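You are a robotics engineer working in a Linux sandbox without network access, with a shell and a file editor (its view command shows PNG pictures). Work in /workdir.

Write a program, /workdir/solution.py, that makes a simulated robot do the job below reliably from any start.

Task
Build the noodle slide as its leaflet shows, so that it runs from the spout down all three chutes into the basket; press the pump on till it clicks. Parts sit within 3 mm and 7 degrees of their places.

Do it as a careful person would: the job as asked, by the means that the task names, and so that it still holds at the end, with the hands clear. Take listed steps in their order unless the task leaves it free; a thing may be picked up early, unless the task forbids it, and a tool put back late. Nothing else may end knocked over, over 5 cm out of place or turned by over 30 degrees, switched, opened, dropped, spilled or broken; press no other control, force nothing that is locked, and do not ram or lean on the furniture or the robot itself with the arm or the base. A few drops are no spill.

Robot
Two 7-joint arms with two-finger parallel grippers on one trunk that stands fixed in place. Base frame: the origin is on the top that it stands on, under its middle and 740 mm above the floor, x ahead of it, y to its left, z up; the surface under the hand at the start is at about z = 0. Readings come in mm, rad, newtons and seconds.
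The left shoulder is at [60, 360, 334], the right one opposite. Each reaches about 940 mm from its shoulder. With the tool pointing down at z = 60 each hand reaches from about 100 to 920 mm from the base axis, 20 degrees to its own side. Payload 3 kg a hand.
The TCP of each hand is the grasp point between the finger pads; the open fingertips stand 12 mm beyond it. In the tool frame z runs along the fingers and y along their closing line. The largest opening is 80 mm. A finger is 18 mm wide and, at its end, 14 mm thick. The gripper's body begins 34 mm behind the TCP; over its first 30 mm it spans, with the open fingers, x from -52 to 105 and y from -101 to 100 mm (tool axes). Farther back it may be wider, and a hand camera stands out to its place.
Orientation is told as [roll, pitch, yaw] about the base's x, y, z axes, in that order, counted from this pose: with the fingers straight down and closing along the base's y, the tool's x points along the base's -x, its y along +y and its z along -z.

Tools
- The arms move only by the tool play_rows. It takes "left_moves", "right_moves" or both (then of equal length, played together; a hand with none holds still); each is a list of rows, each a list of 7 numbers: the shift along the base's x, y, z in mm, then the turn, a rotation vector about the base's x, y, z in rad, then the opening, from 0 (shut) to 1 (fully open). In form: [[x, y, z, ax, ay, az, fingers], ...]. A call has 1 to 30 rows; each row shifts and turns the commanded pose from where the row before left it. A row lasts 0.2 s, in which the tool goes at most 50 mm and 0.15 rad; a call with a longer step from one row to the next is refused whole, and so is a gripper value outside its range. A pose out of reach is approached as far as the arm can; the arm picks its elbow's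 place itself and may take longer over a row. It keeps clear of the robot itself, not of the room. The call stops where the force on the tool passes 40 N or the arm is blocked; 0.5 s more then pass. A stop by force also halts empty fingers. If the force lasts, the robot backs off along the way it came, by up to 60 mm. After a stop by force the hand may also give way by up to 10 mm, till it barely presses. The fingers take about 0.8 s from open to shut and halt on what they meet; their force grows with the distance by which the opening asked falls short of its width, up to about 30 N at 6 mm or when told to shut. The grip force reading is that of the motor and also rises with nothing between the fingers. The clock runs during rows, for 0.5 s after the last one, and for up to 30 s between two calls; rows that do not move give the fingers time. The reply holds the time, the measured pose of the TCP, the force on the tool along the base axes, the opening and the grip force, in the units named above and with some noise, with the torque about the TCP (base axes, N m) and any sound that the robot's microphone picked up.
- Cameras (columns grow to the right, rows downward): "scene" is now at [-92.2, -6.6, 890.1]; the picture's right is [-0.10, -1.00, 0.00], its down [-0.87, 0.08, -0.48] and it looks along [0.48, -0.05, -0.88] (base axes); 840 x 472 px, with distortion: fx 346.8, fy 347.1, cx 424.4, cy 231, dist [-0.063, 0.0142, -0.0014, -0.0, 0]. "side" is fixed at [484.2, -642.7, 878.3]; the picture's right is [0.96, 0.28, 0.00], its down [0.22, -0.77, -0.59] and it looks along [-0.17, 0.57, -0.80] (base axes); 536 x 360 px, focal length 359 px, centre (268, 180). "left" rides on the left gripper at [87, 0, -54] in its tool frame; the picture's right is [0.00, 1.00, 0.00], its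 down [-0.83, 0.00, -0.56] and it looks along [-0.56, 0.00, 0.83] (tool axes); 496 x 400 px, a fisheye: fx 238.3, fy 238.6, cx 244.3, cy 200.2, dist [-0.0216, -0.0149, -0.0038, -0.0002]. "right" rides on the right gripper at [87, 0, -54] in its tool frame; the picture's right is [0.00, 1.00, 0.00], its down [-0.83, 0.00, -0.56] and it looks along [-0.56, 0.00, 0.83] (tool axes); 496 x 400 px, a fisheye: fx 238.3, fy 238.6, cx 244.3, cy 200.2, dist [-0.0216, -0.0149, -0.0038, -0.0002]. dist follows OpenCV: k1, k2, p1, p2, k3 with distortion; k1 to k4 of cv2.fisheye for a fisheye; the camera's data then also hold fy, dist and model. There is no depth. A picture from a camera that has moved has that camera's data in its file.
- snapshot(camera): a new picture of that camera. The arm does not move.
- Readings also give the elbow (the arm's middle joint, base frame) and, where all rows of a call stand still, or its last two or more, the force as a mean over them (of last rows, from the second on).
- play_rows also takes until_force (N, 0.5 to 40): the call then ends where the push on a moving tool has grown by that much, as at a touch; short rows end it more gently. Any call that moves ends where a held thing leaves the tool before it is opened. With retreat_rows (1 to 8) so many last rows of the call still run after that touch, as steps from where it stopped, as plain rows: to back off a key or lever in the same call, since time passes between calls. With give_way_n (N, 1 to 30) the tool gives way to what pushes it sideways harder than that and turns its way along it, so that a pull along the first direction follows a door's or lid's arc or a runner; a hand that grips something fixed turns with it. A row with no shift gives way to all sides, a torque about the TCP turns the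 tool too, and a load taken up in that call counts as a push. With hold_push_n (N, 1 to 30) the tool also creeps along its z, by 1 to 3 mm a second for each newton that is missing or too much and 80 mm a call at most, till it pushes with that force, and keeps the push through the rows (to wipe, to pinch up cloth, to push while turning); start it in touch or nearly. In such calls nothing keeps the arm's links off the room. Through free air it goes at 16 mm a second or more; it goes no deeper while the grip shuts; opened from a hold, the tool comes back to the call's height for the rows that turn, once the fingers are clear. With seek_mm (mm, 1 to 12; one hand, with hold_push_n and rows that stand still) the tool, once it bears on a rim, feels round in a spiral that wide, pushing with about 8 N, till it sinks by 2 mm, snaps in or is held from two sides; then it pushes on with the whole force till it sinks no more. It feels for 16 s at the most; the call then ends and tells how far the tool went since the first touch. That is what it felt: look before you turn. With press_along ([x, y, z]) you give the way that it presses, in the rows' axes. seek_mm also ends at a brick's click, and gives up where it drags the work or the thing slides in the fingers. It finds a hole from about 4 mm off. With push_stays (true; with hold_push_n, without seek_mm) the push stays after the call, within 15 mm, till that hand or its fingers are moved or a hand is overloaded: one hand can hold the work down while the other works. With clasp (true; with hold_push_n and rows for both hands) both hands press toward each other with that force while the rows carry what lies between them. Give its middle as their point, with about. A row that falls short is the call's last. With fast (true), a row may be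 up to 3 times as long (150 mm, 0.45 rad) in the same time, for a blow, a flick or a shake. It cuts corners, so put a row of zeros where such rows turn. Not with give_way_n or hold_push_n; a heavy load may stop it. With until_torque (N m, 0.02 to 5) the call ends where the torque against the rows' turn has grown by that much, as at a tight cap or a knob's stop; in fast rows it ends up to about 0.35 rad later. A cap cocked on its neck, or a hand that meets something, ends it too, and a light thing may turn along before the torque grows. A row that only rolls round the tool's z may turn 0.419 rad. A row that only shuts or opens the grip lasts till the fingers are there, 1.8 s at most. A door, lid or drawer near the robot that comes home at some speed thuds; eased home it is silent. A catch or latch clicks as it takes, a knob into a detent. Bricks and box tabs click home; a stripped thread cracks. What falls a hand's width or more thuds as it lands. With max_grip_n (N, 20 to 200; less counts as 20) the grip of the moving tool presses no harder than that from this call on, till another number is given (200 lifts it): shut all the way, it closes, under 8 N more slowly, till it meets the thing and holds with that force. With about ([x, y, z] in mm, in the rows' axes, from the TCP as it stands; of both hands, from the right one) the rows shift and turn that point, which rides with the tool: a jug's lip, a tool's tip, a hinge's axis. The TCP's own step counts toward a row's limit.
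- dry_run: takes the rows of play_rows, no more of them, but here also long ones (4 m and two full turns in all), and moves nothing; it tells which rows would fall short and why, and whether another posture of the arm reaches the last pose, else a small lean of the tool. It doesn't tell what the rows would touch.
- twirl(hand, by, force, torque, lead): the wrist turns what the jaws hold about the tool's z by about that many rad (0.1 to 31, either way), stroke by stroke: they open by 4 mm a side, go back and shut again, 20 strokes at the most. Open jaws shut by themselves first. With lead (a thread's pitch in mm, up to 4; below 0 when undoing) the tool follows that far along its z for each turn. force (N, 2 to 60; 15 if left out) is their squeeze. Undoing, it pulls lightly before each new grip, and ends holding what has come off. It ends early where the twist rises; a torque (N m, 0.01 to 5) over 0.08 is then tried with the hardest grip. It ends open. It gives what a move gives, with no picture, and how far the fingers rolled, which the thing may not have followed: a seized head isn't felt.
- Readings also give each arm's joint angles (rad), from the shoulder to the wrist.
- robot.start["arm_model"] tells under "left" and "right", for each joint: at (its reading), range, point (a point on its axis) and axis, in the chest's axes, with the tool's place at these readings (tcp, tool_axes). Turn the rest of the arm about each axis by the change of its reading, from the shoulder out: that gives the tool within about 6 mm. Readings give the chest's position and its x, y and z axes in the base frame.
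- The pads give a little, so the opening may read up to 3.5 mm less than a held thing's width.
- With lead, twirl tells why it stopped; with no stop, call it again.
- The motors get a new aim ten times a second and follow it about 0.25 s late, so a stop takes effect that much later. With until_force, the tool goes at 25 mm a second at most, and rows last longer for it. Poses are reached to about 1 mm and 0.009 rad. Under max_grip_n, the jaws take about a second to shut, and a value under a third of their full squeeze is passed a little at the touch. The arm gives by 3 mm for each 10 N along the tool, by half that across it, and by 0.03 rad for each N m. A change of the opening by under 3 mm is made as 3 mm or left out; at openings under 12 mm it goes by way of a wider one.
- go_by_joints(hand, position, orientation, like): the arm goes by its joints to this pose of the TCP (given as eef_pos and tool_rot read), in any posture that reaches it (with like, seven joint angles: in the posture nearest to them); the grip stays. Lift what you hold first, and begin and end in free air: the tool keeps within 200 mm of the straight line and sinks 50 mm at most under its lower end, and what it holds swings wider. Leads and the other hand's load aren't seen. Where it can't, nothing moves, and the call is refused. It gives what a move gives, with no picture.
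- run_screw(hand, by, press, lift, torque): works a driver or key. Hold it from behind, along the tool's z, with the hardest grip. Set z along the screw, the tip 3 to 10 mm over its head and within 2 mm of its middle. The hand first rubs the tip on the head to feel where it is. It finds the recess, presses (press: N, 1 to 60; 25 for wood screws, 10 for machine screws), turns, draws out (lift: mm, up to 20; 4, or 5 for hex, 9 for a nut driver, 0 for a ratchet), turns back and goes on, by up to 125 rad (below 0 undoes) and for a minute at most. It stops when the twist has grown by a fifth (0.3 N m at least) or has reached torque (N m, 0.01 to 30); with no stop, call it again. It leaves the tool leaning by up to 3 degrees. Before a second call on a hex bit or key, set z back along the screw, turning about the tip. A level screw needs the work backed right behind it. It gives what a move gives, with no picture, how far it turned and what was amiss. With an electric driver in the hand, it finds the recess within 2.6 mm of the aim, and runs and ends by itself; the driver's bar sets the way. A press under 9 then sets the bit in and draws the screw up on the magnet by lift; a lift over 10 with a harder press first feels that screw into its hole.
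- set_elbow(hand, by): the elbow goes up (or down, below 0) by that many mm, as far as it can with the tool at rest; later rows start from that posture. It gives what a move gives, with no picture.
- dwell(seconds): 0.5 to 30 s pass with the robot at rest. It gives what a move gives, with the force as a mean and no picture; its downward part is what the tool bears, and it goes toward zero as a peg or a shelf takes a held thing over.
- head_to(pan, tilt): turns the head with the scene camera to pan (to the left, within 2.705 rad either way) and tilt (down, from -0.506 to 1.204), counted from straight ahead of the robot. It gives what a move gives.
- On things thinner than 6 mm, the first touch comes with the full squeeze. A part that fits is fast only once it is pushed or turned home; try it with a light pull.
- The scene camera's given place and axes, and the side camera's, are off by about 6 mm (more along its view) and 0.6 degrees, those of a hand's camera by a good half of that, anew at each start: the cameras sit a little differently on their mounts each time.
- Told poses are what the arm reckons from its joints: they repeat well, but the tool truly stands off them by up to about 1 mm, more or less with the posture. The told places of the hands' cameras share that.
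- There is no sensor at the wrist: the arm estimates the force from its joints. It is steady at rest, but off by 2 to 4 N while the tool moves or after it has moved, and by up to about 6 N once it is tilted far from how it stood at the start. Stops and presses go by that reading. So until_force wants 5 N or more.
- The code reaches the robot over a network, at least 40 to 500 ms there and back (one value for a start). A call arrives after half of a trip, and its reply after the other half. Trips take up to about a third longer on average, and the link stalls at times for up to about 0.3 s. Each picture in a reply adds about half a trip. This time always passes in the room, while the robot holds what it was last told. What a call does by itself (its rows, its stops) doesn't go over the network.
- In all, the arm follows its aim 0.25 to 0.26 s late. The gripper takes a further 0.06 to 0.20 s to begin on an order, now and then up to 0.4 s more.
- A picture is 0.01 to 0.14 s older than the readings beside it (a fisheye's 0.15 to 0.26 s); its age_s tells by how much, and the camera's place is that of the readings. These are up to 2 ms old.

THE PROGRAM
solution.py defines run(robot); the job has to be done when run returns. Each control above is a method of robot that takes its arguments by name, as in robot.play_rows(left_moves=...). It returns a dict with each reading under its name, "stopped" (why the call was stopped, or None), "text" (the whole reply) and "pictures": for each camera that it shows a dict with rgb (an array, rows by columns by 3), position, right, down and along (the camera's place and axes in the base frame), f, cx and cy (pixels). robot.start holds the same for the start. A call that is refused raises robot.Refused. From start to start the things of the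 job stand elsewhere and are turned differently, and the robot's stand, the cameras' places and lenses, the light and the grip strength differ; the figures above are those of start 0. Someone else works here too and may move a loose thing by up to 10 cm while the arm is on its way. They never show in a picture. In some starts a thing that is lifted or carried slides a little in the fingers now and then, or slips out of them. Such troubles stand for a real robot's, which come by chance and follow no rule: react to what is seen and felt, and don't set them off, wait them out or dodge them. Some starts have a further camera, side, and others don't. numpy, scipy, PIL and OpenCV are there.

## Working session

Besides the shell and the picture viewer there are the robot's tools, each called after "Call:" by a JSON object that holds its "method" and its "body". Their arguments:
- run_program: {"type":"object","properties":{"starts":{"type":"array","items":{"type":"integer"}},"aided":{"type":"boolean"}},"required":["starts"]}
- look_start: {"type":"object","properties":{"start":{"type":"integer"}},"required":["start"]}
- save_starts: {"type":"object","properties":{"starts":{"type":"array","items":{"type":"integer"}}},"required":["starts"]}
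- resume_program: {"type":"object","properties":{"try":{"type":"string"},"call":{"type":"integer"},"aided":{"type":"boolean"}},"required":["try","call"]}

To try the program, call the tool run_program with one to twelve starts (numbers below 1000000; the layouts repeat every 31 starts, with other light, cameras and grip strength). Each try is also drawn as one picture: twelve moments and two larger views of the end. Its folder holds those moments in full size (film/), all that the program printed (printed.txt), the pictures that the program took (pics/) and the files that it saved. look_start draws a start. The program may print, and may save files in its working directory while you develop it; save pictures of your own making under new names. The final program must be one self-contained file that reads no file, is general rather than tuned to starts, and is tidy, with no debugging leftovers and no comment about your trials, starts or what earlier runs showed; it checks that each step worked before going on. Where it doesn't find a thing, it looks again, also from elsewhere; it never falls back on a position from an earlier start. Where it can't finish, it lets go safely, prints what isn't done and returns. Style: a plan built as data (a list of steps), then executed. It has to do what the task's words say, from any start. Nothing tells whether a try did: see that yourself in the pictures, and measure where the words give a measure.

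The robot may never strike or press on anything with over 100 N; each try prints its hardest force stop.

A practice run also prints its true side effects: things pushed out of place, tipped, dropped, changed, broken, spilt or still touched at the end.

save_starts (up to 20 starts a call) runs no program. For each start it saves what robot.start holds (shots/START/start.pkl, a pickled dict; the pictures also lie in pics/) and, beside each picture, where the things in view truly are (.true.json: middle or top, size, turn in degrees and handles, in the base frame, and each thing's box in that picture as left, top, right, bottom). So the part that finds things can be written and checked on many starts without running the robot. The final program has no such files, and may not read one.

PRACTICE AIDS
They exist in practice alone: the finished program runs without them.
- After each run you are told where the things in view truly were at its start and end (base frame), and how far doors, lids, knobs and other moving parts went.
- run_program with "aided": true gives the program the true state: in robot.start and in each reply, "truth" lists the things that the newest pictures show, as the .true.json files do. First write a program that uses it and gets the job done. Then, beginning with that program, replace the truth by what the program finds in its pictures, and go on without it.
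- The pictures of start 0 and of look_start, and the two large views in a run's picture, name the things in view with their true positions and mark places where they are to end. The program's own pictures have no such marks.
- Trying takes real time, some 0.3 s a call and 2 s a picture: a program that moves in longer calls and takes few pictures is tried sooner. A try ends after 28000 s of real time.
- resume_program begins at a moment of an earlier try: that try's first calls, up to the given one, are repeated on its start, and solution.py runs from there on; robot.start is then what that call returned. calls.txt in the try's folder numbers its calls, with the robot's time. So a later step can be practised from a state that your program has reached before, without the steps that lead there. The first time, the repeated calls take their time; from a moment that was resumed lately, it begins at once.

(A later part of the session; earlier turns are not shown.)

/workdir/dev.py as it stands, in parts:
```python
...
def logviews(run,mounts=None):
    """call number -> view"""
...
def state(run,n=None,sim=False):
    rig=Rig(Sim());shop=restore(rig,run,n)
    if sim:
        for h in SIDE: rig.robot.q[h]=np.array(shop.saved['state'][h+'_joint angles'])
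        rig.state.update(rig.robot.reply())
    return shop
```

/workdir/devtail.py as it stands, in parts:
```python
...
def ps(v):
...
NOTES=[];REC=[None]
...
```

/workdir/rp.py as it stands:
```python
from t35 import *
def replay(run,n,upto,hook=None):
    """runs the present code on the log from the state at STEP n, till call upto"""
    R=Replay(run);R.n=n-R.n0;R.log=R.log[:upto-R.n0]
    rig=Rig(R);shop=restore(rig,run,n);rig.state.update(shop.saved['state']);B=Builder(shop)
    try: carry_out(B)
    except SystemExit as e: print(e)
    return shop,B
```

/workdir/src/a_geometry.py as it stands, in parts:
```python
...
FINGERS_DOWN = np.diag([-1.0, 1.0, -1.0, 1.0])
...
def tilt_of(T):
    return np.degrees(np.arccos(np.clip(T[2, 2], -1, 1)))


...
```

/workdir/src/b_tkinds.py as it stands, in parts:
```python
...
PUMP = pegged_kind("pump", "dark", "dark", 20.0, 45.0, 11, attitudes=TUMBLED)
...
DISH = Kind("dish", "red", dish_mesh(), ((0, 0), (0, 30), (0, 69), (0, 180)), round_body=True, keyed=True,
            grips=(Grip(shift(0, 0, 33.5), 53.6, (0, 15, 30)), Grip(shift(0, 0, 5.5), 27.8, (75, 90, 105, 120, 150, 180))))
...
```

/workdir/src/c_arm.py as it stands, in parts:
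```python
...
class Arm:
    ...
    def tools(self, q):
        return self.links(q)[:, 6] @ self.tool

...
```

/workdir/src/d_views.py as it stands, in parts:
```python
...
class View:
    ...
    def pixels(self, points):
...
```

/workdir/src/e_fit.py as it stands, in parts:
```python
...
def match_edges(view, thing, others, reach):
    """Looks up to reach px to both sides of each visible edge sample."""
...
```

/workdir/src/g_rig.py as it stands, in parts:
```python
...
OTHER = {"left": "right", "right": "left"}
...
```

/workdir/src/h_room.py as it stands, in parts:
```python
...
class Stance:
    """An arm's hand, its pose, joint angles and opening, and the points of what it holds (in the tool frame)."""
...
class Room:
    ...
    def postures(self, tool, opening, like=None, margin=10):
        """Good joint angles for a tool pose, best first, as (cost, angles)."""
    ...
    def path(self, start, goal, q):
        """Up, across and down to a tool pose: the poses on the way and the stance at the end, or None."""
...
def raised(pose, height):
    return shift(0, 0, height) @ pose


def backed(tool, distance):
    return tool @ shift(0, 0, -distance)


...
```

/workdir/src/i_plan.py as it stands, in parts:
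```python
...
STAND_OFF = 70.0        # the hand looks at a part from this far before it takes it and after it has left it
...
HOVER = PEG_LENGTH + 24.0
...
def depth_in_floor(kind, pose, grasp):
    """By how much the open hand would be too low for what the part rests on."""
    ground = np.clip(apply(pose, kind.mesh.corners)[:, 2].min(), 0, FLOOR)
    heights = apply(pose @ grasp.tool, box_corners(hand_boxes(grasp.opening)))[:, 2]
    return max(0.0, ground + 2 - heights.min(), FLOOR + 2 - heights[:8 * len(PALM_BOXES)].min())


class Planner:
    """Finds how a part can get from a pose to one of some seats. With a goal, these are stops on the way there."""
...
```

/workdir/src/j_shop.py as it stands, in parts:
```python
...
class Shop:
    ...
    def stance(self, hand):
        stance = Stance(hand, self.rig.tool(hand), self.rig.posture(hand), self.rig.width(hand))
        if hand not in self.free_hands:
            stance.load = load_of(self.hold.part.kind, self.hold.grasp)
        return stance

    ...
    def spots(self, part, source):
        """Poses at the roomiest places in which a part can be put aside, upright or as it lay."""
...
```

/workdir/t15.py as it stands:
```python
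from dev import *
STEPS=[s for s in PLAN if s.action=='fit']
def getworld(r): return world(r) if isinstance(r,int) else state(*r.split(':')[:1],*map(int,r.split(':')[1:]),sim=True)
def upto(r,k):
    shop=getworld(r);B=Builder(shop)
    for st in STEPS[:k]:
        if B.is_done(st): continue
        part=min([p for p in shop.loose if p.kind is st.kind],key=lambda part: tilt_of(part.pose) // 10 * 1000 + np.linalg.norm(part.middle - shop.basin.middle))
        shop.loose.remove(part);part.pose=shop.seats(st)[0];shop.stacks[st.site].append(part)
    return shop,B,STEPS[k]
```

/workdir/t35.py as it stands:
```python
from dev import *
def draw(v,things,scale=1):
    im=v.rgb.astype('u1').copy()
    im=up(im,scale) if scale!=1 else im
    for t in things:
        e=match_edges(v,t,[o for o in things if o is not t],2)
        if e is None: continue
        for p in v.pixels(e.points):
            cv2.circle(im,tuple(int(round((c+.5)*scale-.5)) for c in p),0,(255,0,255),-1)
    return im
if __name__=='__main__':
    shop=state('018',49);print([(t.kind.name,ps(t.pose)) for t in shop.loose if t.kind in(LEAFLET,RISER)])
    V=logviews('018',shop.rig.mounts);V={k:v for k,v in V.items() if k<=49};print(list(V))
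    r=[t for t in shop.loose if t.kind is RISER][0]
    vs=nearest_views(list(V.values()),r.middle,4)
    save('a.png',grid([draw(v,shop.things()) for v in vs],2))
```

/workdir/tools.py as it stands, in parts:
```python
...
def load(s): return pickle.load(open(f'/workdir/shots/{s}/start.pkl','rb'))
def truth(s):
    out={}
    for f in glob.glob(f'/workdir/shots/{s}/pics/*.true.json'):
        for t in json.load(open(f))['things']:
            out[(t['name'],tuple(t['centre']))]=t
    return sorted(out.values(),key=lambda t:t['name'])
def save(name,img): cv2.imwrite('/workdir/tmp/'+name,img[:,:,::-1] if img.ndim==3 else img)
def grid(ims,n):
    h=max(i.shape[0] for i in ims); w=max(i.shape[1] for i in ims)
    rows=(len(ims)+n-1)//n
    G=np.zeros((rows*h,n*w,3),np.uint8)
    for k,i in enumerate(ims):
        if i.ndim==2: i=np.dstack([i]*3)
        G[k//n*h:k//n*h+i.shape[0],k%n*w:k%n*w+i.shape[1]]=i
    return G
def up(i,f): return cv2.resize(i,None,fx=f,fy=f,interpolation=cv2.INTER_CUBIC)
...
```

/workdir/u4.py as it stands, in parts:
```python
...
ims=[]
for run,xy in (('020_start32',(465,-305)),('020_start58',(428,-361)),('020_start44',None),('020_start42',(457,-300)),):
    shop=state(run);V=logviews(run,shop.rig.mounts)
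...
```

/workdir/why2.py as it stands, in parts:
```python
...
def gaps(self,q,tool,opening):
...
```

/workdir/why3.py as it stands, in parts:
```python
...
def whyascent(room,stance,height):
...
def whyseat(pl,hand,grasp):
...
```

```bash
cd /workdir; export OMP_NUM_THREADS=1 OPENBLAS_NUM_THREADS=1; cat why.py why2.py | head -60; cat > u6.py <<'E'
from rp import *
from why3 import *
shop,B=replay('020_start32',75,333)
print('\n'.join(NOTES[-4:]))
hold=shop.hold;st=shop.stance('left');spots=shop.spots(hold.part,hold.source);print(len(spots),[ps(s) for s in spots[::16]])
pl=Planner(shop,hold.part,hold.part.pose,spots);print(ps(hold.grasp.tool),whyseat(pl,'left',hold.grasp))
for o in pl.seatings('left',hold.grasp,55)[:6]:
    T=raised(o.seat@hold.grasp.tool,HOVER);print(ps(T),o.q,pl.rooms['left'].path(st,T,o.q) is not None,whyascent(pl.rooms['left'],Stance('left',T,o.q,st.opening,st.load),300))
E
time python u6.py | cut -c1-700
```

```text
from t15 import *
from why2 import gaps
def reasons(pl,hand,fine,show=0):
    C=collections.Counter();room=pl.rooms[hand];part=pl.part;n=0
    for grasp in grasps_of(pl.kind,part.pose,fine):
        tool=part.pose@grasp.tool;tilt=tilt_of(tool@FINGERS_DOWN)
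        if tilt>=62: continue
        short=depth_in_floor(pl.kind,part.pose,grasp)/-tool[2,2]
        if short>=5: C['floor']+=1;continue
        grasp=replace(grasp,tool=backed(grasp.tool,short));tool=part.pose@grasp.tool;o=grasp.opening
        coming=[backed(tool,d) for d in (15,30,50,STAND_OFF)];going=[raised(tool,z) for z in (20,40,LIFT)]
        if not fits_round(pl.kind,grasp): C['self']+=1;continue
        if room.hand_gap(tool,o)<2: C['gap']+=1;continue
        if any(room.hand_gap(t,o)<2 for t in coming+going): C['gapway']+=1;continue
        (Q,),(ok,)=room.arm.postures(tool)
        if not ok.any(): C['noIK']+=1;continue
        if not room.postures(tool,o,margin=0 if fine else 10):
            C['links']+=1;q=max(Q[ok],key=lambda q:min(room.arm.slack(q)*100-6,room.link_gap(q,[tool],o)))
            if n<show: n+=1;print('    ',ps(tool),'lean %.0f'%grasp.lean,q,'slack %.2f'%room.arm.slack(q),gaps(room,q,tool,o))
            continue
        p=pl.pick_by(hand,grasp,0 if fine else 10)
        if not p: C['follow']+=1;continue
        if not pl.can_get_to(p): C['ascent']+=1;continue
        C['ok lean%.0f'%(round(grasp.lean/15)*15)]+=1
    return dict(C)
if __name__=='__main__':
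  for r,k in eval(sys.argv[1]):
    shop,B,st=upto(r,k)
    for part in [p for p in shop.loose if p.kind is st.kind]:
        pl=Planner(shop,part,part.pose,shop.seats(st));print(r,st,ps(part.pose),part.middle.round())
        for hand in SIDE: print('  ',hand,reasons(pl,hand,True,int(sys.argv[2]) if len(sys.argv)>2 else 0))
from t15 import *
def gaps(self,q,tool,opening):
    balls,radii=self.arm.balls(q),self.arm.ball_radius;moving=self.arm.ball_link>1;c,s=balls[:,moving],radii[moving];L=self.arm.ball_link
    d,i=self.tree.query(c,distance_upper_bound=200);d=d-s;k=np.unravel_index(d.argmin(),d.shape)
    out='cloud %.0f(l%d@%s) '%(d.min(),L[moving][k[1]],self.tree.data[min(i[k],len(self.tree.data)-1)].round())
    out+='floor %.0f '%((c[...,2]-s).min()-self.floor)+'bnd %.0f '%min((c[...,:2]-s[:,None]-self.bounds[0]).min(),(self.bounds[1]-c[...,:2]-s[:,None]).min())
    D=(np.linalg.norm(c[:,:,None]-self.far_balls,axis=3)-s[:,None]-self.far_berth)[0];k=np.unravel_index(D.argmin(),D.shape);out+='far %.0f(l%d-f%d) '%(D.min(),L[moving][k[0]],L[k[1]])
    o=box_distances(apply(inv(tool),balls[0][self.near]),hand_boxes(opening))-self.arm.berth[self.near];out+='own %.0f(b%d) '%(o.min(),o.argmin())
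    o=box_distances(apply(inv(tool),self.far_balls),hand_boxes(opening))-self.far_berth;out+='handfar %.0f(b%d) '%(o.min(),o.argmin())
    return out
if __name__=='__main__':
 for r,k in eval(sys.argv[1]):
  shop,B,st=upto(r,k)
  for part in [p for p in shop.loose if p.kind is st.kind]:
   pl=B.planner(part,st);print(ps(part.pose))
   for hand in SIDE:
    room,pose=pl.rooms[hand],part.pose;ground=np.clip(part.skin[:,2].min(),0,FLOOR)+2;n=0
    for grasp in grasps_of(part.kind,pose):
        tool=pose@grasp.tool;o=grasp.width+LEEWAY
        if tilt_of(tool@FINGERS_DOWN)>62: continue
        heights=apply(tool,box_corners(hand_boxes(o)))[:,2]
        if max(0.0,ground-heights.min(),FLOOR+2-heights[:8*len(PALM_BOXES)].min())/-tool[2,2]>5 or not fits_round(part.kind,grasp) or room.hand_gap(tool,o)<2: continue
        (Q,),(ok,)=room.arm.postures(tool)
        if ok.any() and n<5:
            n+=1;q=max(Q[ok],key=lambda q:min(room.arm.slack(q)*100,room.link_gap(q,[tool],o)))
            print(' ',hand,ps(tool),q,'slack %.2f'%room.arm.slack(q),gaps(room,q,tool,o))
fit dish (red post): the dish does not go onto its peg
fit dish (red post): the dish does not go onto its peg
fit dish (red post): the dish does not go onto its peg
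fit dish (red post): no way is found to set down the dish
log ends
319 TROUBLE the dish does not go onto its peg
331    basin seen <-0.1 -0.1 -0.2|-0.1 0.0 0.1> 0.35
331 STEP fit dish (red post) 0
333 TROUBLE no way is found to set down the dish
48 ['(340.0 -197.2 8.1 y0.0 t0.0)', '(460.0 -137.2 8.1 y0.0 t0.0)', '(460.0 -257.2 8.1 y0.0 t0.0)']
(4.7 8.9 25.5 y82.9 t21.2) ['gap', 'gap', 'gap', 'follow', 'follow', 'gap', 'gap', 'follow', 'gap', 'gap', 'gap', 'gap', 'follow', 'follow', 'gap', 'gap', 'gap', 'gap', 'gap', 'gap', 'follow', 'follow', 'gap', 'gap', 'gap', 'gap', 'follow', 'gap', 'gap', 'gap', 'gap', 'follow', 'gap', 'noIK', 'gap', 'gap', 'follow', 'gap', 'noIK', 'gap', 'gap', 'gap', 'gap', 'gap', 'gap', 'follow', 'gap', 'follow']
real	0m17.390s
user	0m16.832s
sys	0m0.483s
```

```bash
cd /workdir; export OMP_NUM_THREADS=1 OPENBLAS_NUM_THREADS=1; cat >> u6.py <<'E'
room=pl.rooms['left'];g=hold.grasp
for seat in spots+[hold.source]:
    tool=seat@g.tool;going=[backed(tool,d) for d in (25,50,STAND_OFF)]
    G=[room.hand_gap(t,g.opening) for t in (tool,raised(tool,20),raised(tool,HOVER),*going)]
    if min(G)>=3: print(ps(tool),np.round(G),depth_in_floor(DISH,seat,g),len(room.postures(tool,g.opening)),tilt_of(tool@FINGERS_DOWN))
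print(ps(hold.source),g.opening)
E
time python u6.py | tail -18| cut -c1-300
```

```text
48 ['(340.0 -197.2 8.1 y0.0 t0.0)', '(460.0 -137.2 8.1 y0.0 t0.0)', '(460.0 -257.2 8.1 y0.0 t0.0)']
(4.7 8.9 25.5 y82.9 t21.2) ['gap', 'gap', 'gap', 'follow', 'follow', 'gap', 'gap', 'follow', 'gap', 'gap', 'gap', 'gap', 'follow', 'follow', 'gap', 'gap', 'gap', 'gap', 'gap', 'gap', 'follow', 'follow', 'gap', 'gap', 'gap', 'gap', 'follow', 'gap', 'gap', 'gap', 'gap', 'follow', 'gap', 'noIK', 'gap',
(337.0 -206.8 33.6 y-86.7 t21.2) [ 7. 16. 19. 16. 22. 25.] 5.352879231672775 4 21.18517893130995
(331.1 -192.5 33.6 y172.9 t21.2) [16. 25. 25. 25. 25. 25.] 5.349610317990496 3 21.175162653037894
(349.6 -200.3 33.6 y3.3 t21.2) [ 5. 20. 21. 22. 25. 25.] 5.352879231672775 4 21.18517893130995
(348.9 -201.9 33.6 y-7.1 t21.2) [ 5. 13. 14. 15. 17. 25.] 5.349610317990496 4 21.175162653037894
(335.3 -188.3 33.6 y138.3 t21.2) [ 4. 10. 18. 16. 25. 25.] 5.352879231672775 2 21.18517893130995
(451.1 -132.5 33.6 y172.9 t21.2) [ 4. 16. 25. 12. 25. 25.] 5.349610317990496 3 21.175162653037894
(464.7 -146.2 33.6 y-41.7 t21.2) [12. 25. 25. 25. 25. 25.] 5.352879231672775 4 21.18517893130995
(463.0 -146.9 33.6 y-52.1 t21.2) [ 9. 17. 23. 21. 25. 25.] 5.349610317990496 4 21.175162653037894
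(450.4 -134.2 33.6 y-176.7 t21.2) [ 3. 15. 21. 14. 24. 25.] 5.352879231672775 3 21.18517893130995
(451.1 -261.9 33.6 y-131.7 t21.2) [ 8. 12. 25. 18. 25. 25.] 5.352879231672775 0 21.18517893130995
(451.1 -252.5 33.6 y172.9 t21.2) [23. 25. 25. 25. 25. 25.] 5.349610317990496 5 21.175162653037894
(450.4 -260.2 33.6 y-142.1 t21.2) [13. 18. 25. 22. 25. 25.] 5.349610317990496 0 21.175162653037894
(455.3 -248.3 33.6 y138.3 t21.2) [ 7.  7. 14. 14. 24. 25.] 5.352879231672775 3 21.18517893130995
(450.4 -254.2 33.6 y-176.7 t21.2) [25. 25. 25. 25. 25. 25.] 5.352879231672775 5 21.18517893130995
(294.6 -312.9 33.7 y-131.7 t21.2) [16. 25. 25. 25. 25. 25.] 5.3528792316727785 3 21.18517893130995
(303.5 -308.3 8.2 y145.4 t0.0) 67.6
real	0m16.759s
user	0m16.282s
sys	0m0.398s
```

```bash
cd /workdir; export OMP_NUM_THREADS=1 OPENBLAS_NUM_THREADS=1; python - <<'E'
import tools
for s in (4,5,27): print([t for t in tools.truth(s) if 'pump' in t['name']][:1])
E
cat > u7.py <<'E'
from t35 import *
def crop(v,things,c,r=28,s=5,gain=1.5):
    p=v.pixels(c).round().astype(int);pad=lambda a:np.pad(a,((r,r),(r,r),(0,0)))
    im=up(np.clip(pad(v.rgb)[p[1]:p[1]+2*r,p[0]:p[0]+2*r]*gain,0,255).astype('u1'),s)
    for t in things:
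        e=match_edges(v,t,[o for o in things if o is not t],2)
        if e is None: continue
        for q in v.pixels(e.points): cv2.circle(im,tuple(int(round((a+.5)*s-.5)) for a in q-p+r),1,(255,0,255),-1)
    return im
if __name__=='__main__':
  ims=[]
  for run,n in (('020_start35',97),('020_start58',167),('020_start67',98)):
    shop=state(run,{97:91,167:164,98:93}[n]);V=logviews(run,shop.rig.mounts);p=[t for t in shop.loose if t.kind is PUMP][0]
    ims+=[crop(v,[p],p.middle) for v in p.views[:5]]+[crop(V[n],[p],p.middle,70,2)]
  save('a.png',grid(ims,6))
E
python u7.py
```

```text
[{'name': 'water pump', 'centre': [281.0, -92.0, 28.0], 'size': [40.0, 40.0, 59.0], 'yaw': 158.0, 'tilt': 90, 'foot_top_z': [8.0, 48.0]}]
[{'name': 'water pump', 'centre': [339.0, -342.0, 28.0], 'size': [40.0, 40.0, 59.0], 'yaw': 30.0, 'tilt': 90, 'foot_top_z': [8.0, 48.0]}]
[{'name': 'water pump', 'centre': [531.0, -294.0, 20.0], 'size': [40.0, 40.0, 59.0], 'yaw': -78.0, 'tilt': 90, 'foot_top_z': [-4.0, 43.0], 'box': [1, 130, 24, 166]}]
```

View /workdir/tmp/a.png

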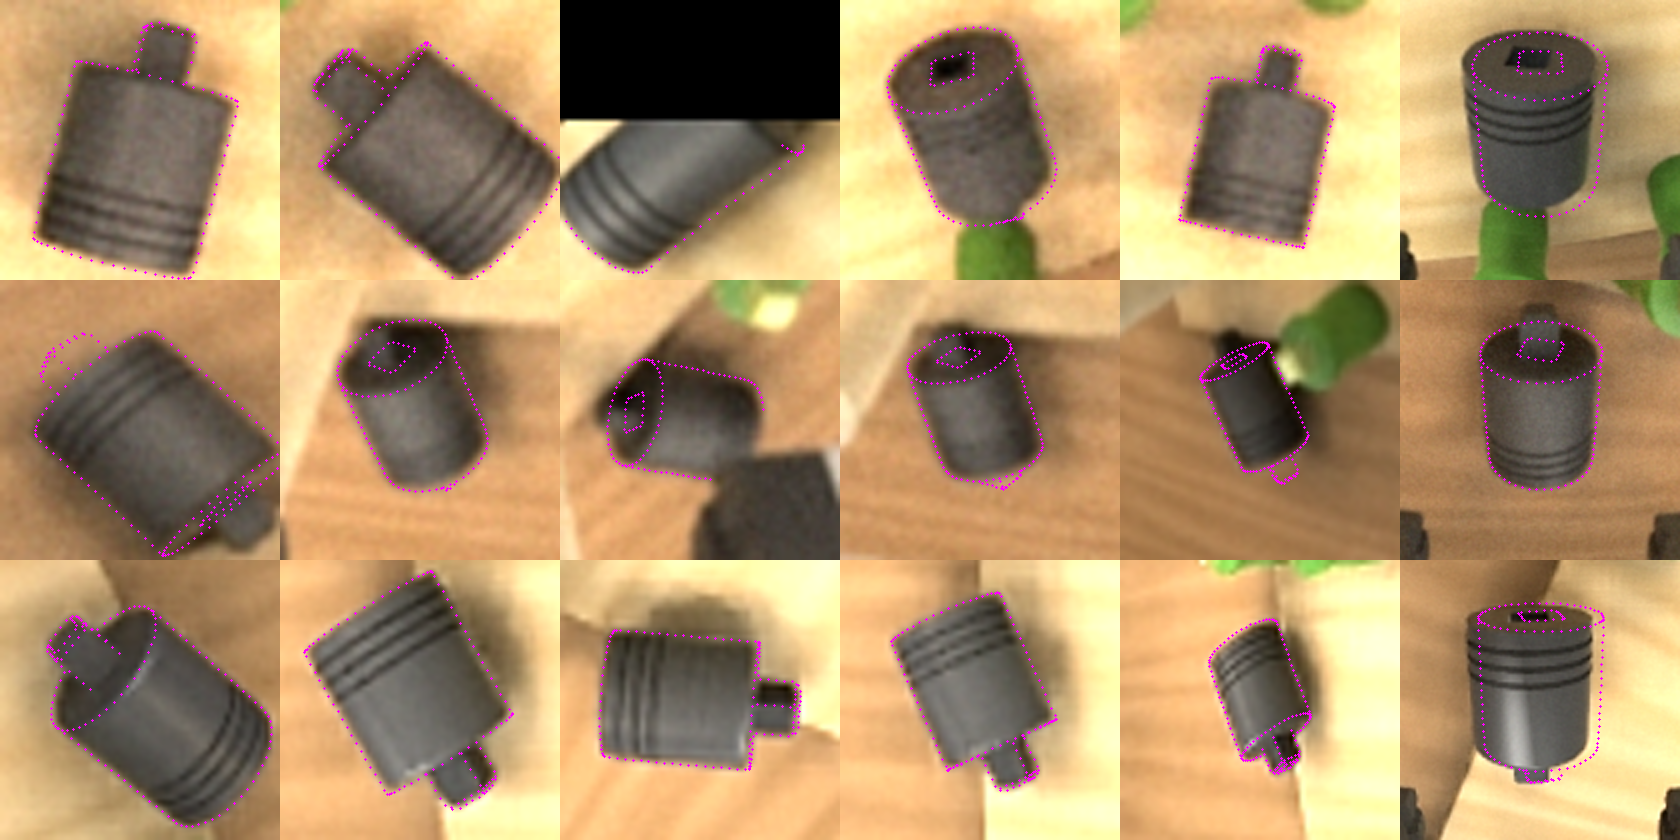

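```bash
cd /workdir; export OMP_NUM_THREADS=1 OPENBLAS_NUM_THREADS=1; cat > u8.py <<'E'
from t35 import *
ims=[]
for run,C in eval(sys.argv[1]):
    V=logviews(run)
    for c in C:
        im=np.clip(V[c].rgb[110:360,130:360]*1.3,0,255).astype('u1');im=up(im,1.5);cv2.putText(im,run[9:]+' '+str(c),(3,18),0,.6,(255,255,0),2);ims.append(im)
save('a.png',grid(ims,5))
E
python u8.py "[('020_start67',(164,166,378,498,543,558,566,569,583,591)),('020_start42',(313,318,350)),('020_start58',(189,194))]"
```

```text
(no output)
```

View /workdir/tmp/a.png

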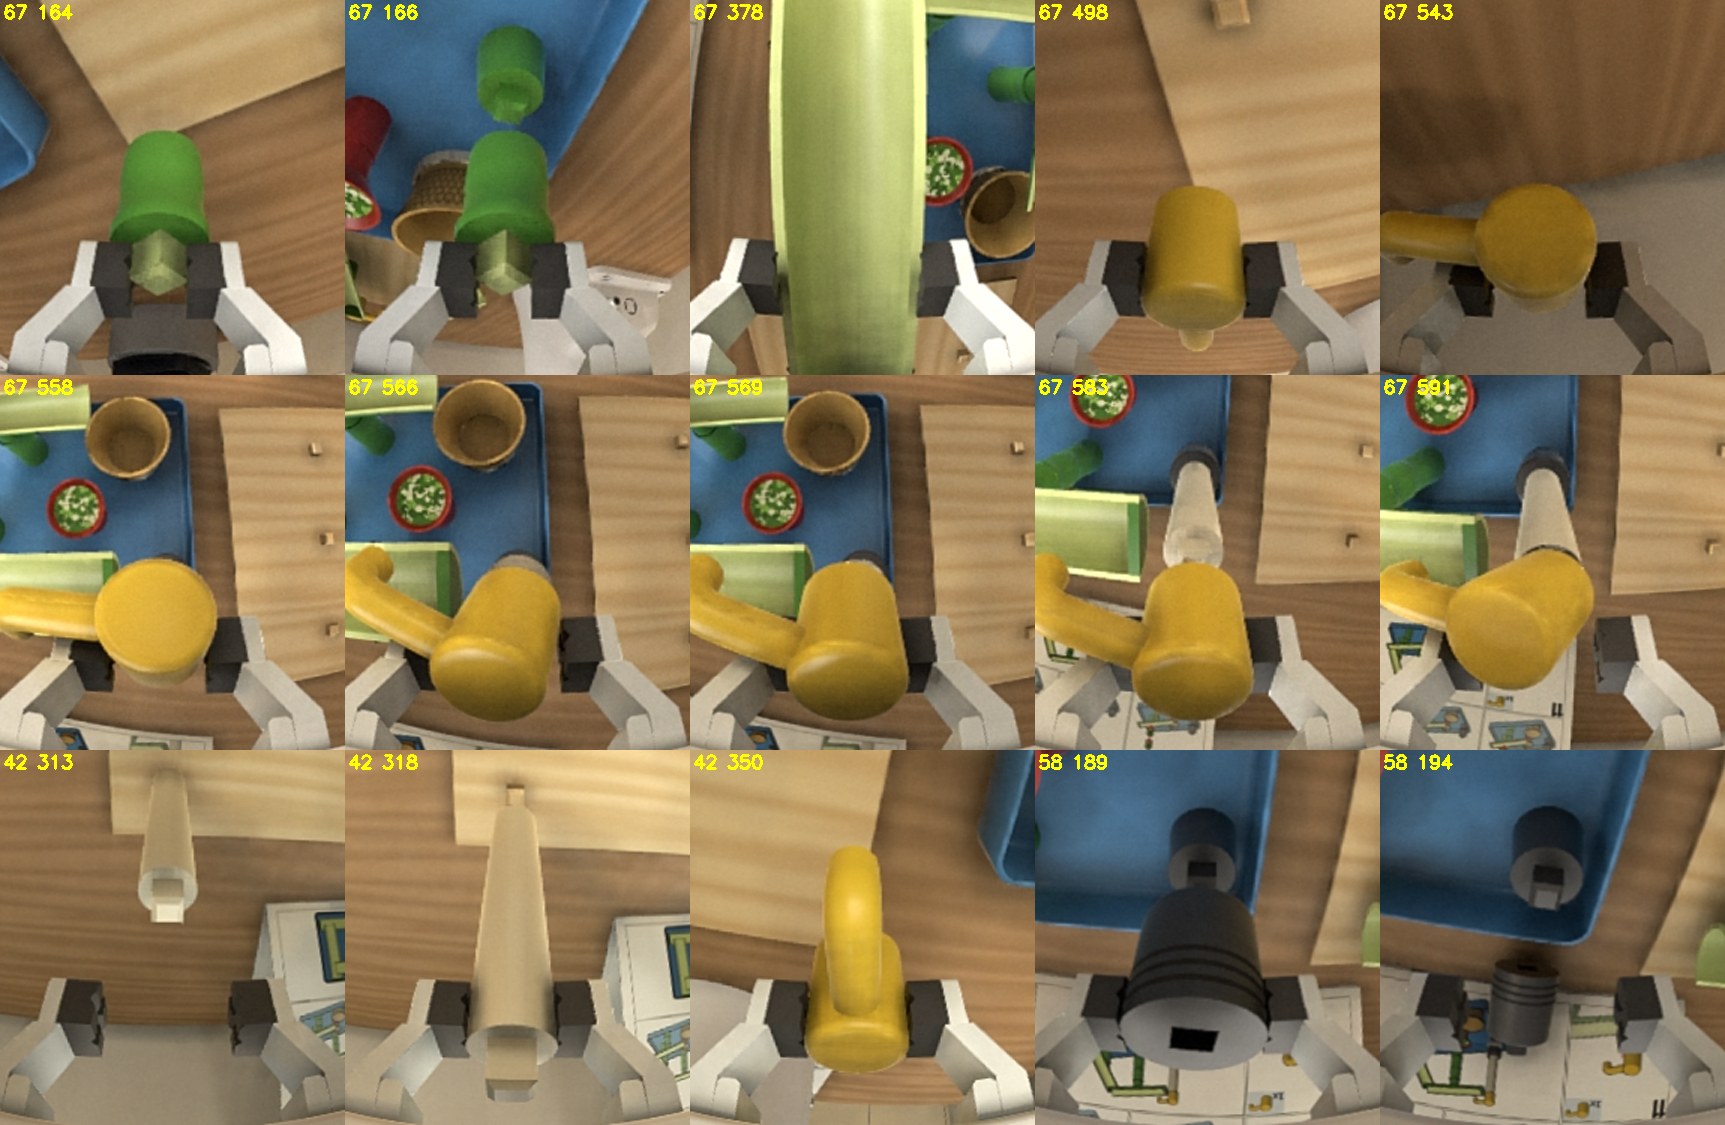

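```bash
cd /workdir; export OMP_NUM_THREADS=1 OPENBLAS_NUM_THREADS=1; grep -l "would meet" runs/0*/log.pkl; cat > u9.py <<'E'
from rp import *
from why2 import gaps
import re
for run in ('020_start67','020_start58','020_start35','020_start42','020_start32','020_start44'):
    S,L,n0=pickle.load(open(f'runs/{run}/log.pkl','rb'));shop=state(run)
    for i,(n,k,r) in enumerate(L,1):
        if isinstance(r,str): continue
        for key in r:
            if 'out of reach' in key:
                h=key.split()[0];shop.rig.state.update(r);st=shop.stance(h);room=shop.room(h)
                print(run,i,h,r[key],ps(st.tool),st.q,ps(shop.rig.tool(OTHER[h])));print('     ',gaps(room,st.q,st.tool,st.opening))
E
python u9.py; cat sub.py
```

```text
runs/004_start0/log.pkl
runs/016_start11/log.pkl
runs/018_start36/log.pkl
runs/019_start5/log.pkl
runs/020_start58/log.pkl
runs/020_start67/log.pkl
020_start67 303 left row 15 (row 15: the arm would meet the other arm; short by 11.0 mm and 0.035 rad) (267.3 -329.9 190.5 y-38.6 t1.6) [ 0.88  0.74  0.52  1.45 -0.36  1.04  0.79] (380.0 -450.1 449.8 y-0.1 t0.1)
      cloud 53(l5@[ 360. -349.  484.]) floor 274 bnd 242 far 76(l6-f1) own 472(b10) handfar 22(b4) 
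020_start58 493 left row 13 (row 13: the arm would meet the other arm; short by 33.0 mm and 0.07 rad) (248.5 -310.6 133.3 y-156.1 t0.4) [ 0.68  0.87  0.79  1.57 -0.7   1.   -1.05] (379.6 -450.3 449.4 y0.0 t0.2)
      cloud 110(l5@[ 359. -349.  484.]) floor 216 bnd 259 far 47(l5-f1) own 449(b10) handfar 36(b8) 
def sub(f,a,b,n=1):
    f=f if '.' in f else __import__('glob').glob(f'/workdir/src/{f}*.py')[0]
    s=open(f).read()
    if s.count(a)<1 or (n and s.count(a)>1): print('!!! SUB FAILED',s.count(a),f,repr(a[:70]));return
    open(f,'w').write(s.replace(a,b))
def redef(f,start,end,new):
    """replaces from the text start up to (not including) the text end"""
    f=f if '.' in f else __import__('glob').glob(f'/workdir/src/{f}*.py')[0]
    s=open(f).read();i=s.find(start);j=s.find(end,i+1) if end else len(s)
    if i<0 or j<0: print('!!! REDEF FAILED',f,start,end);return
    open(f,'w').write(s[:i]+new+s[j:])
```

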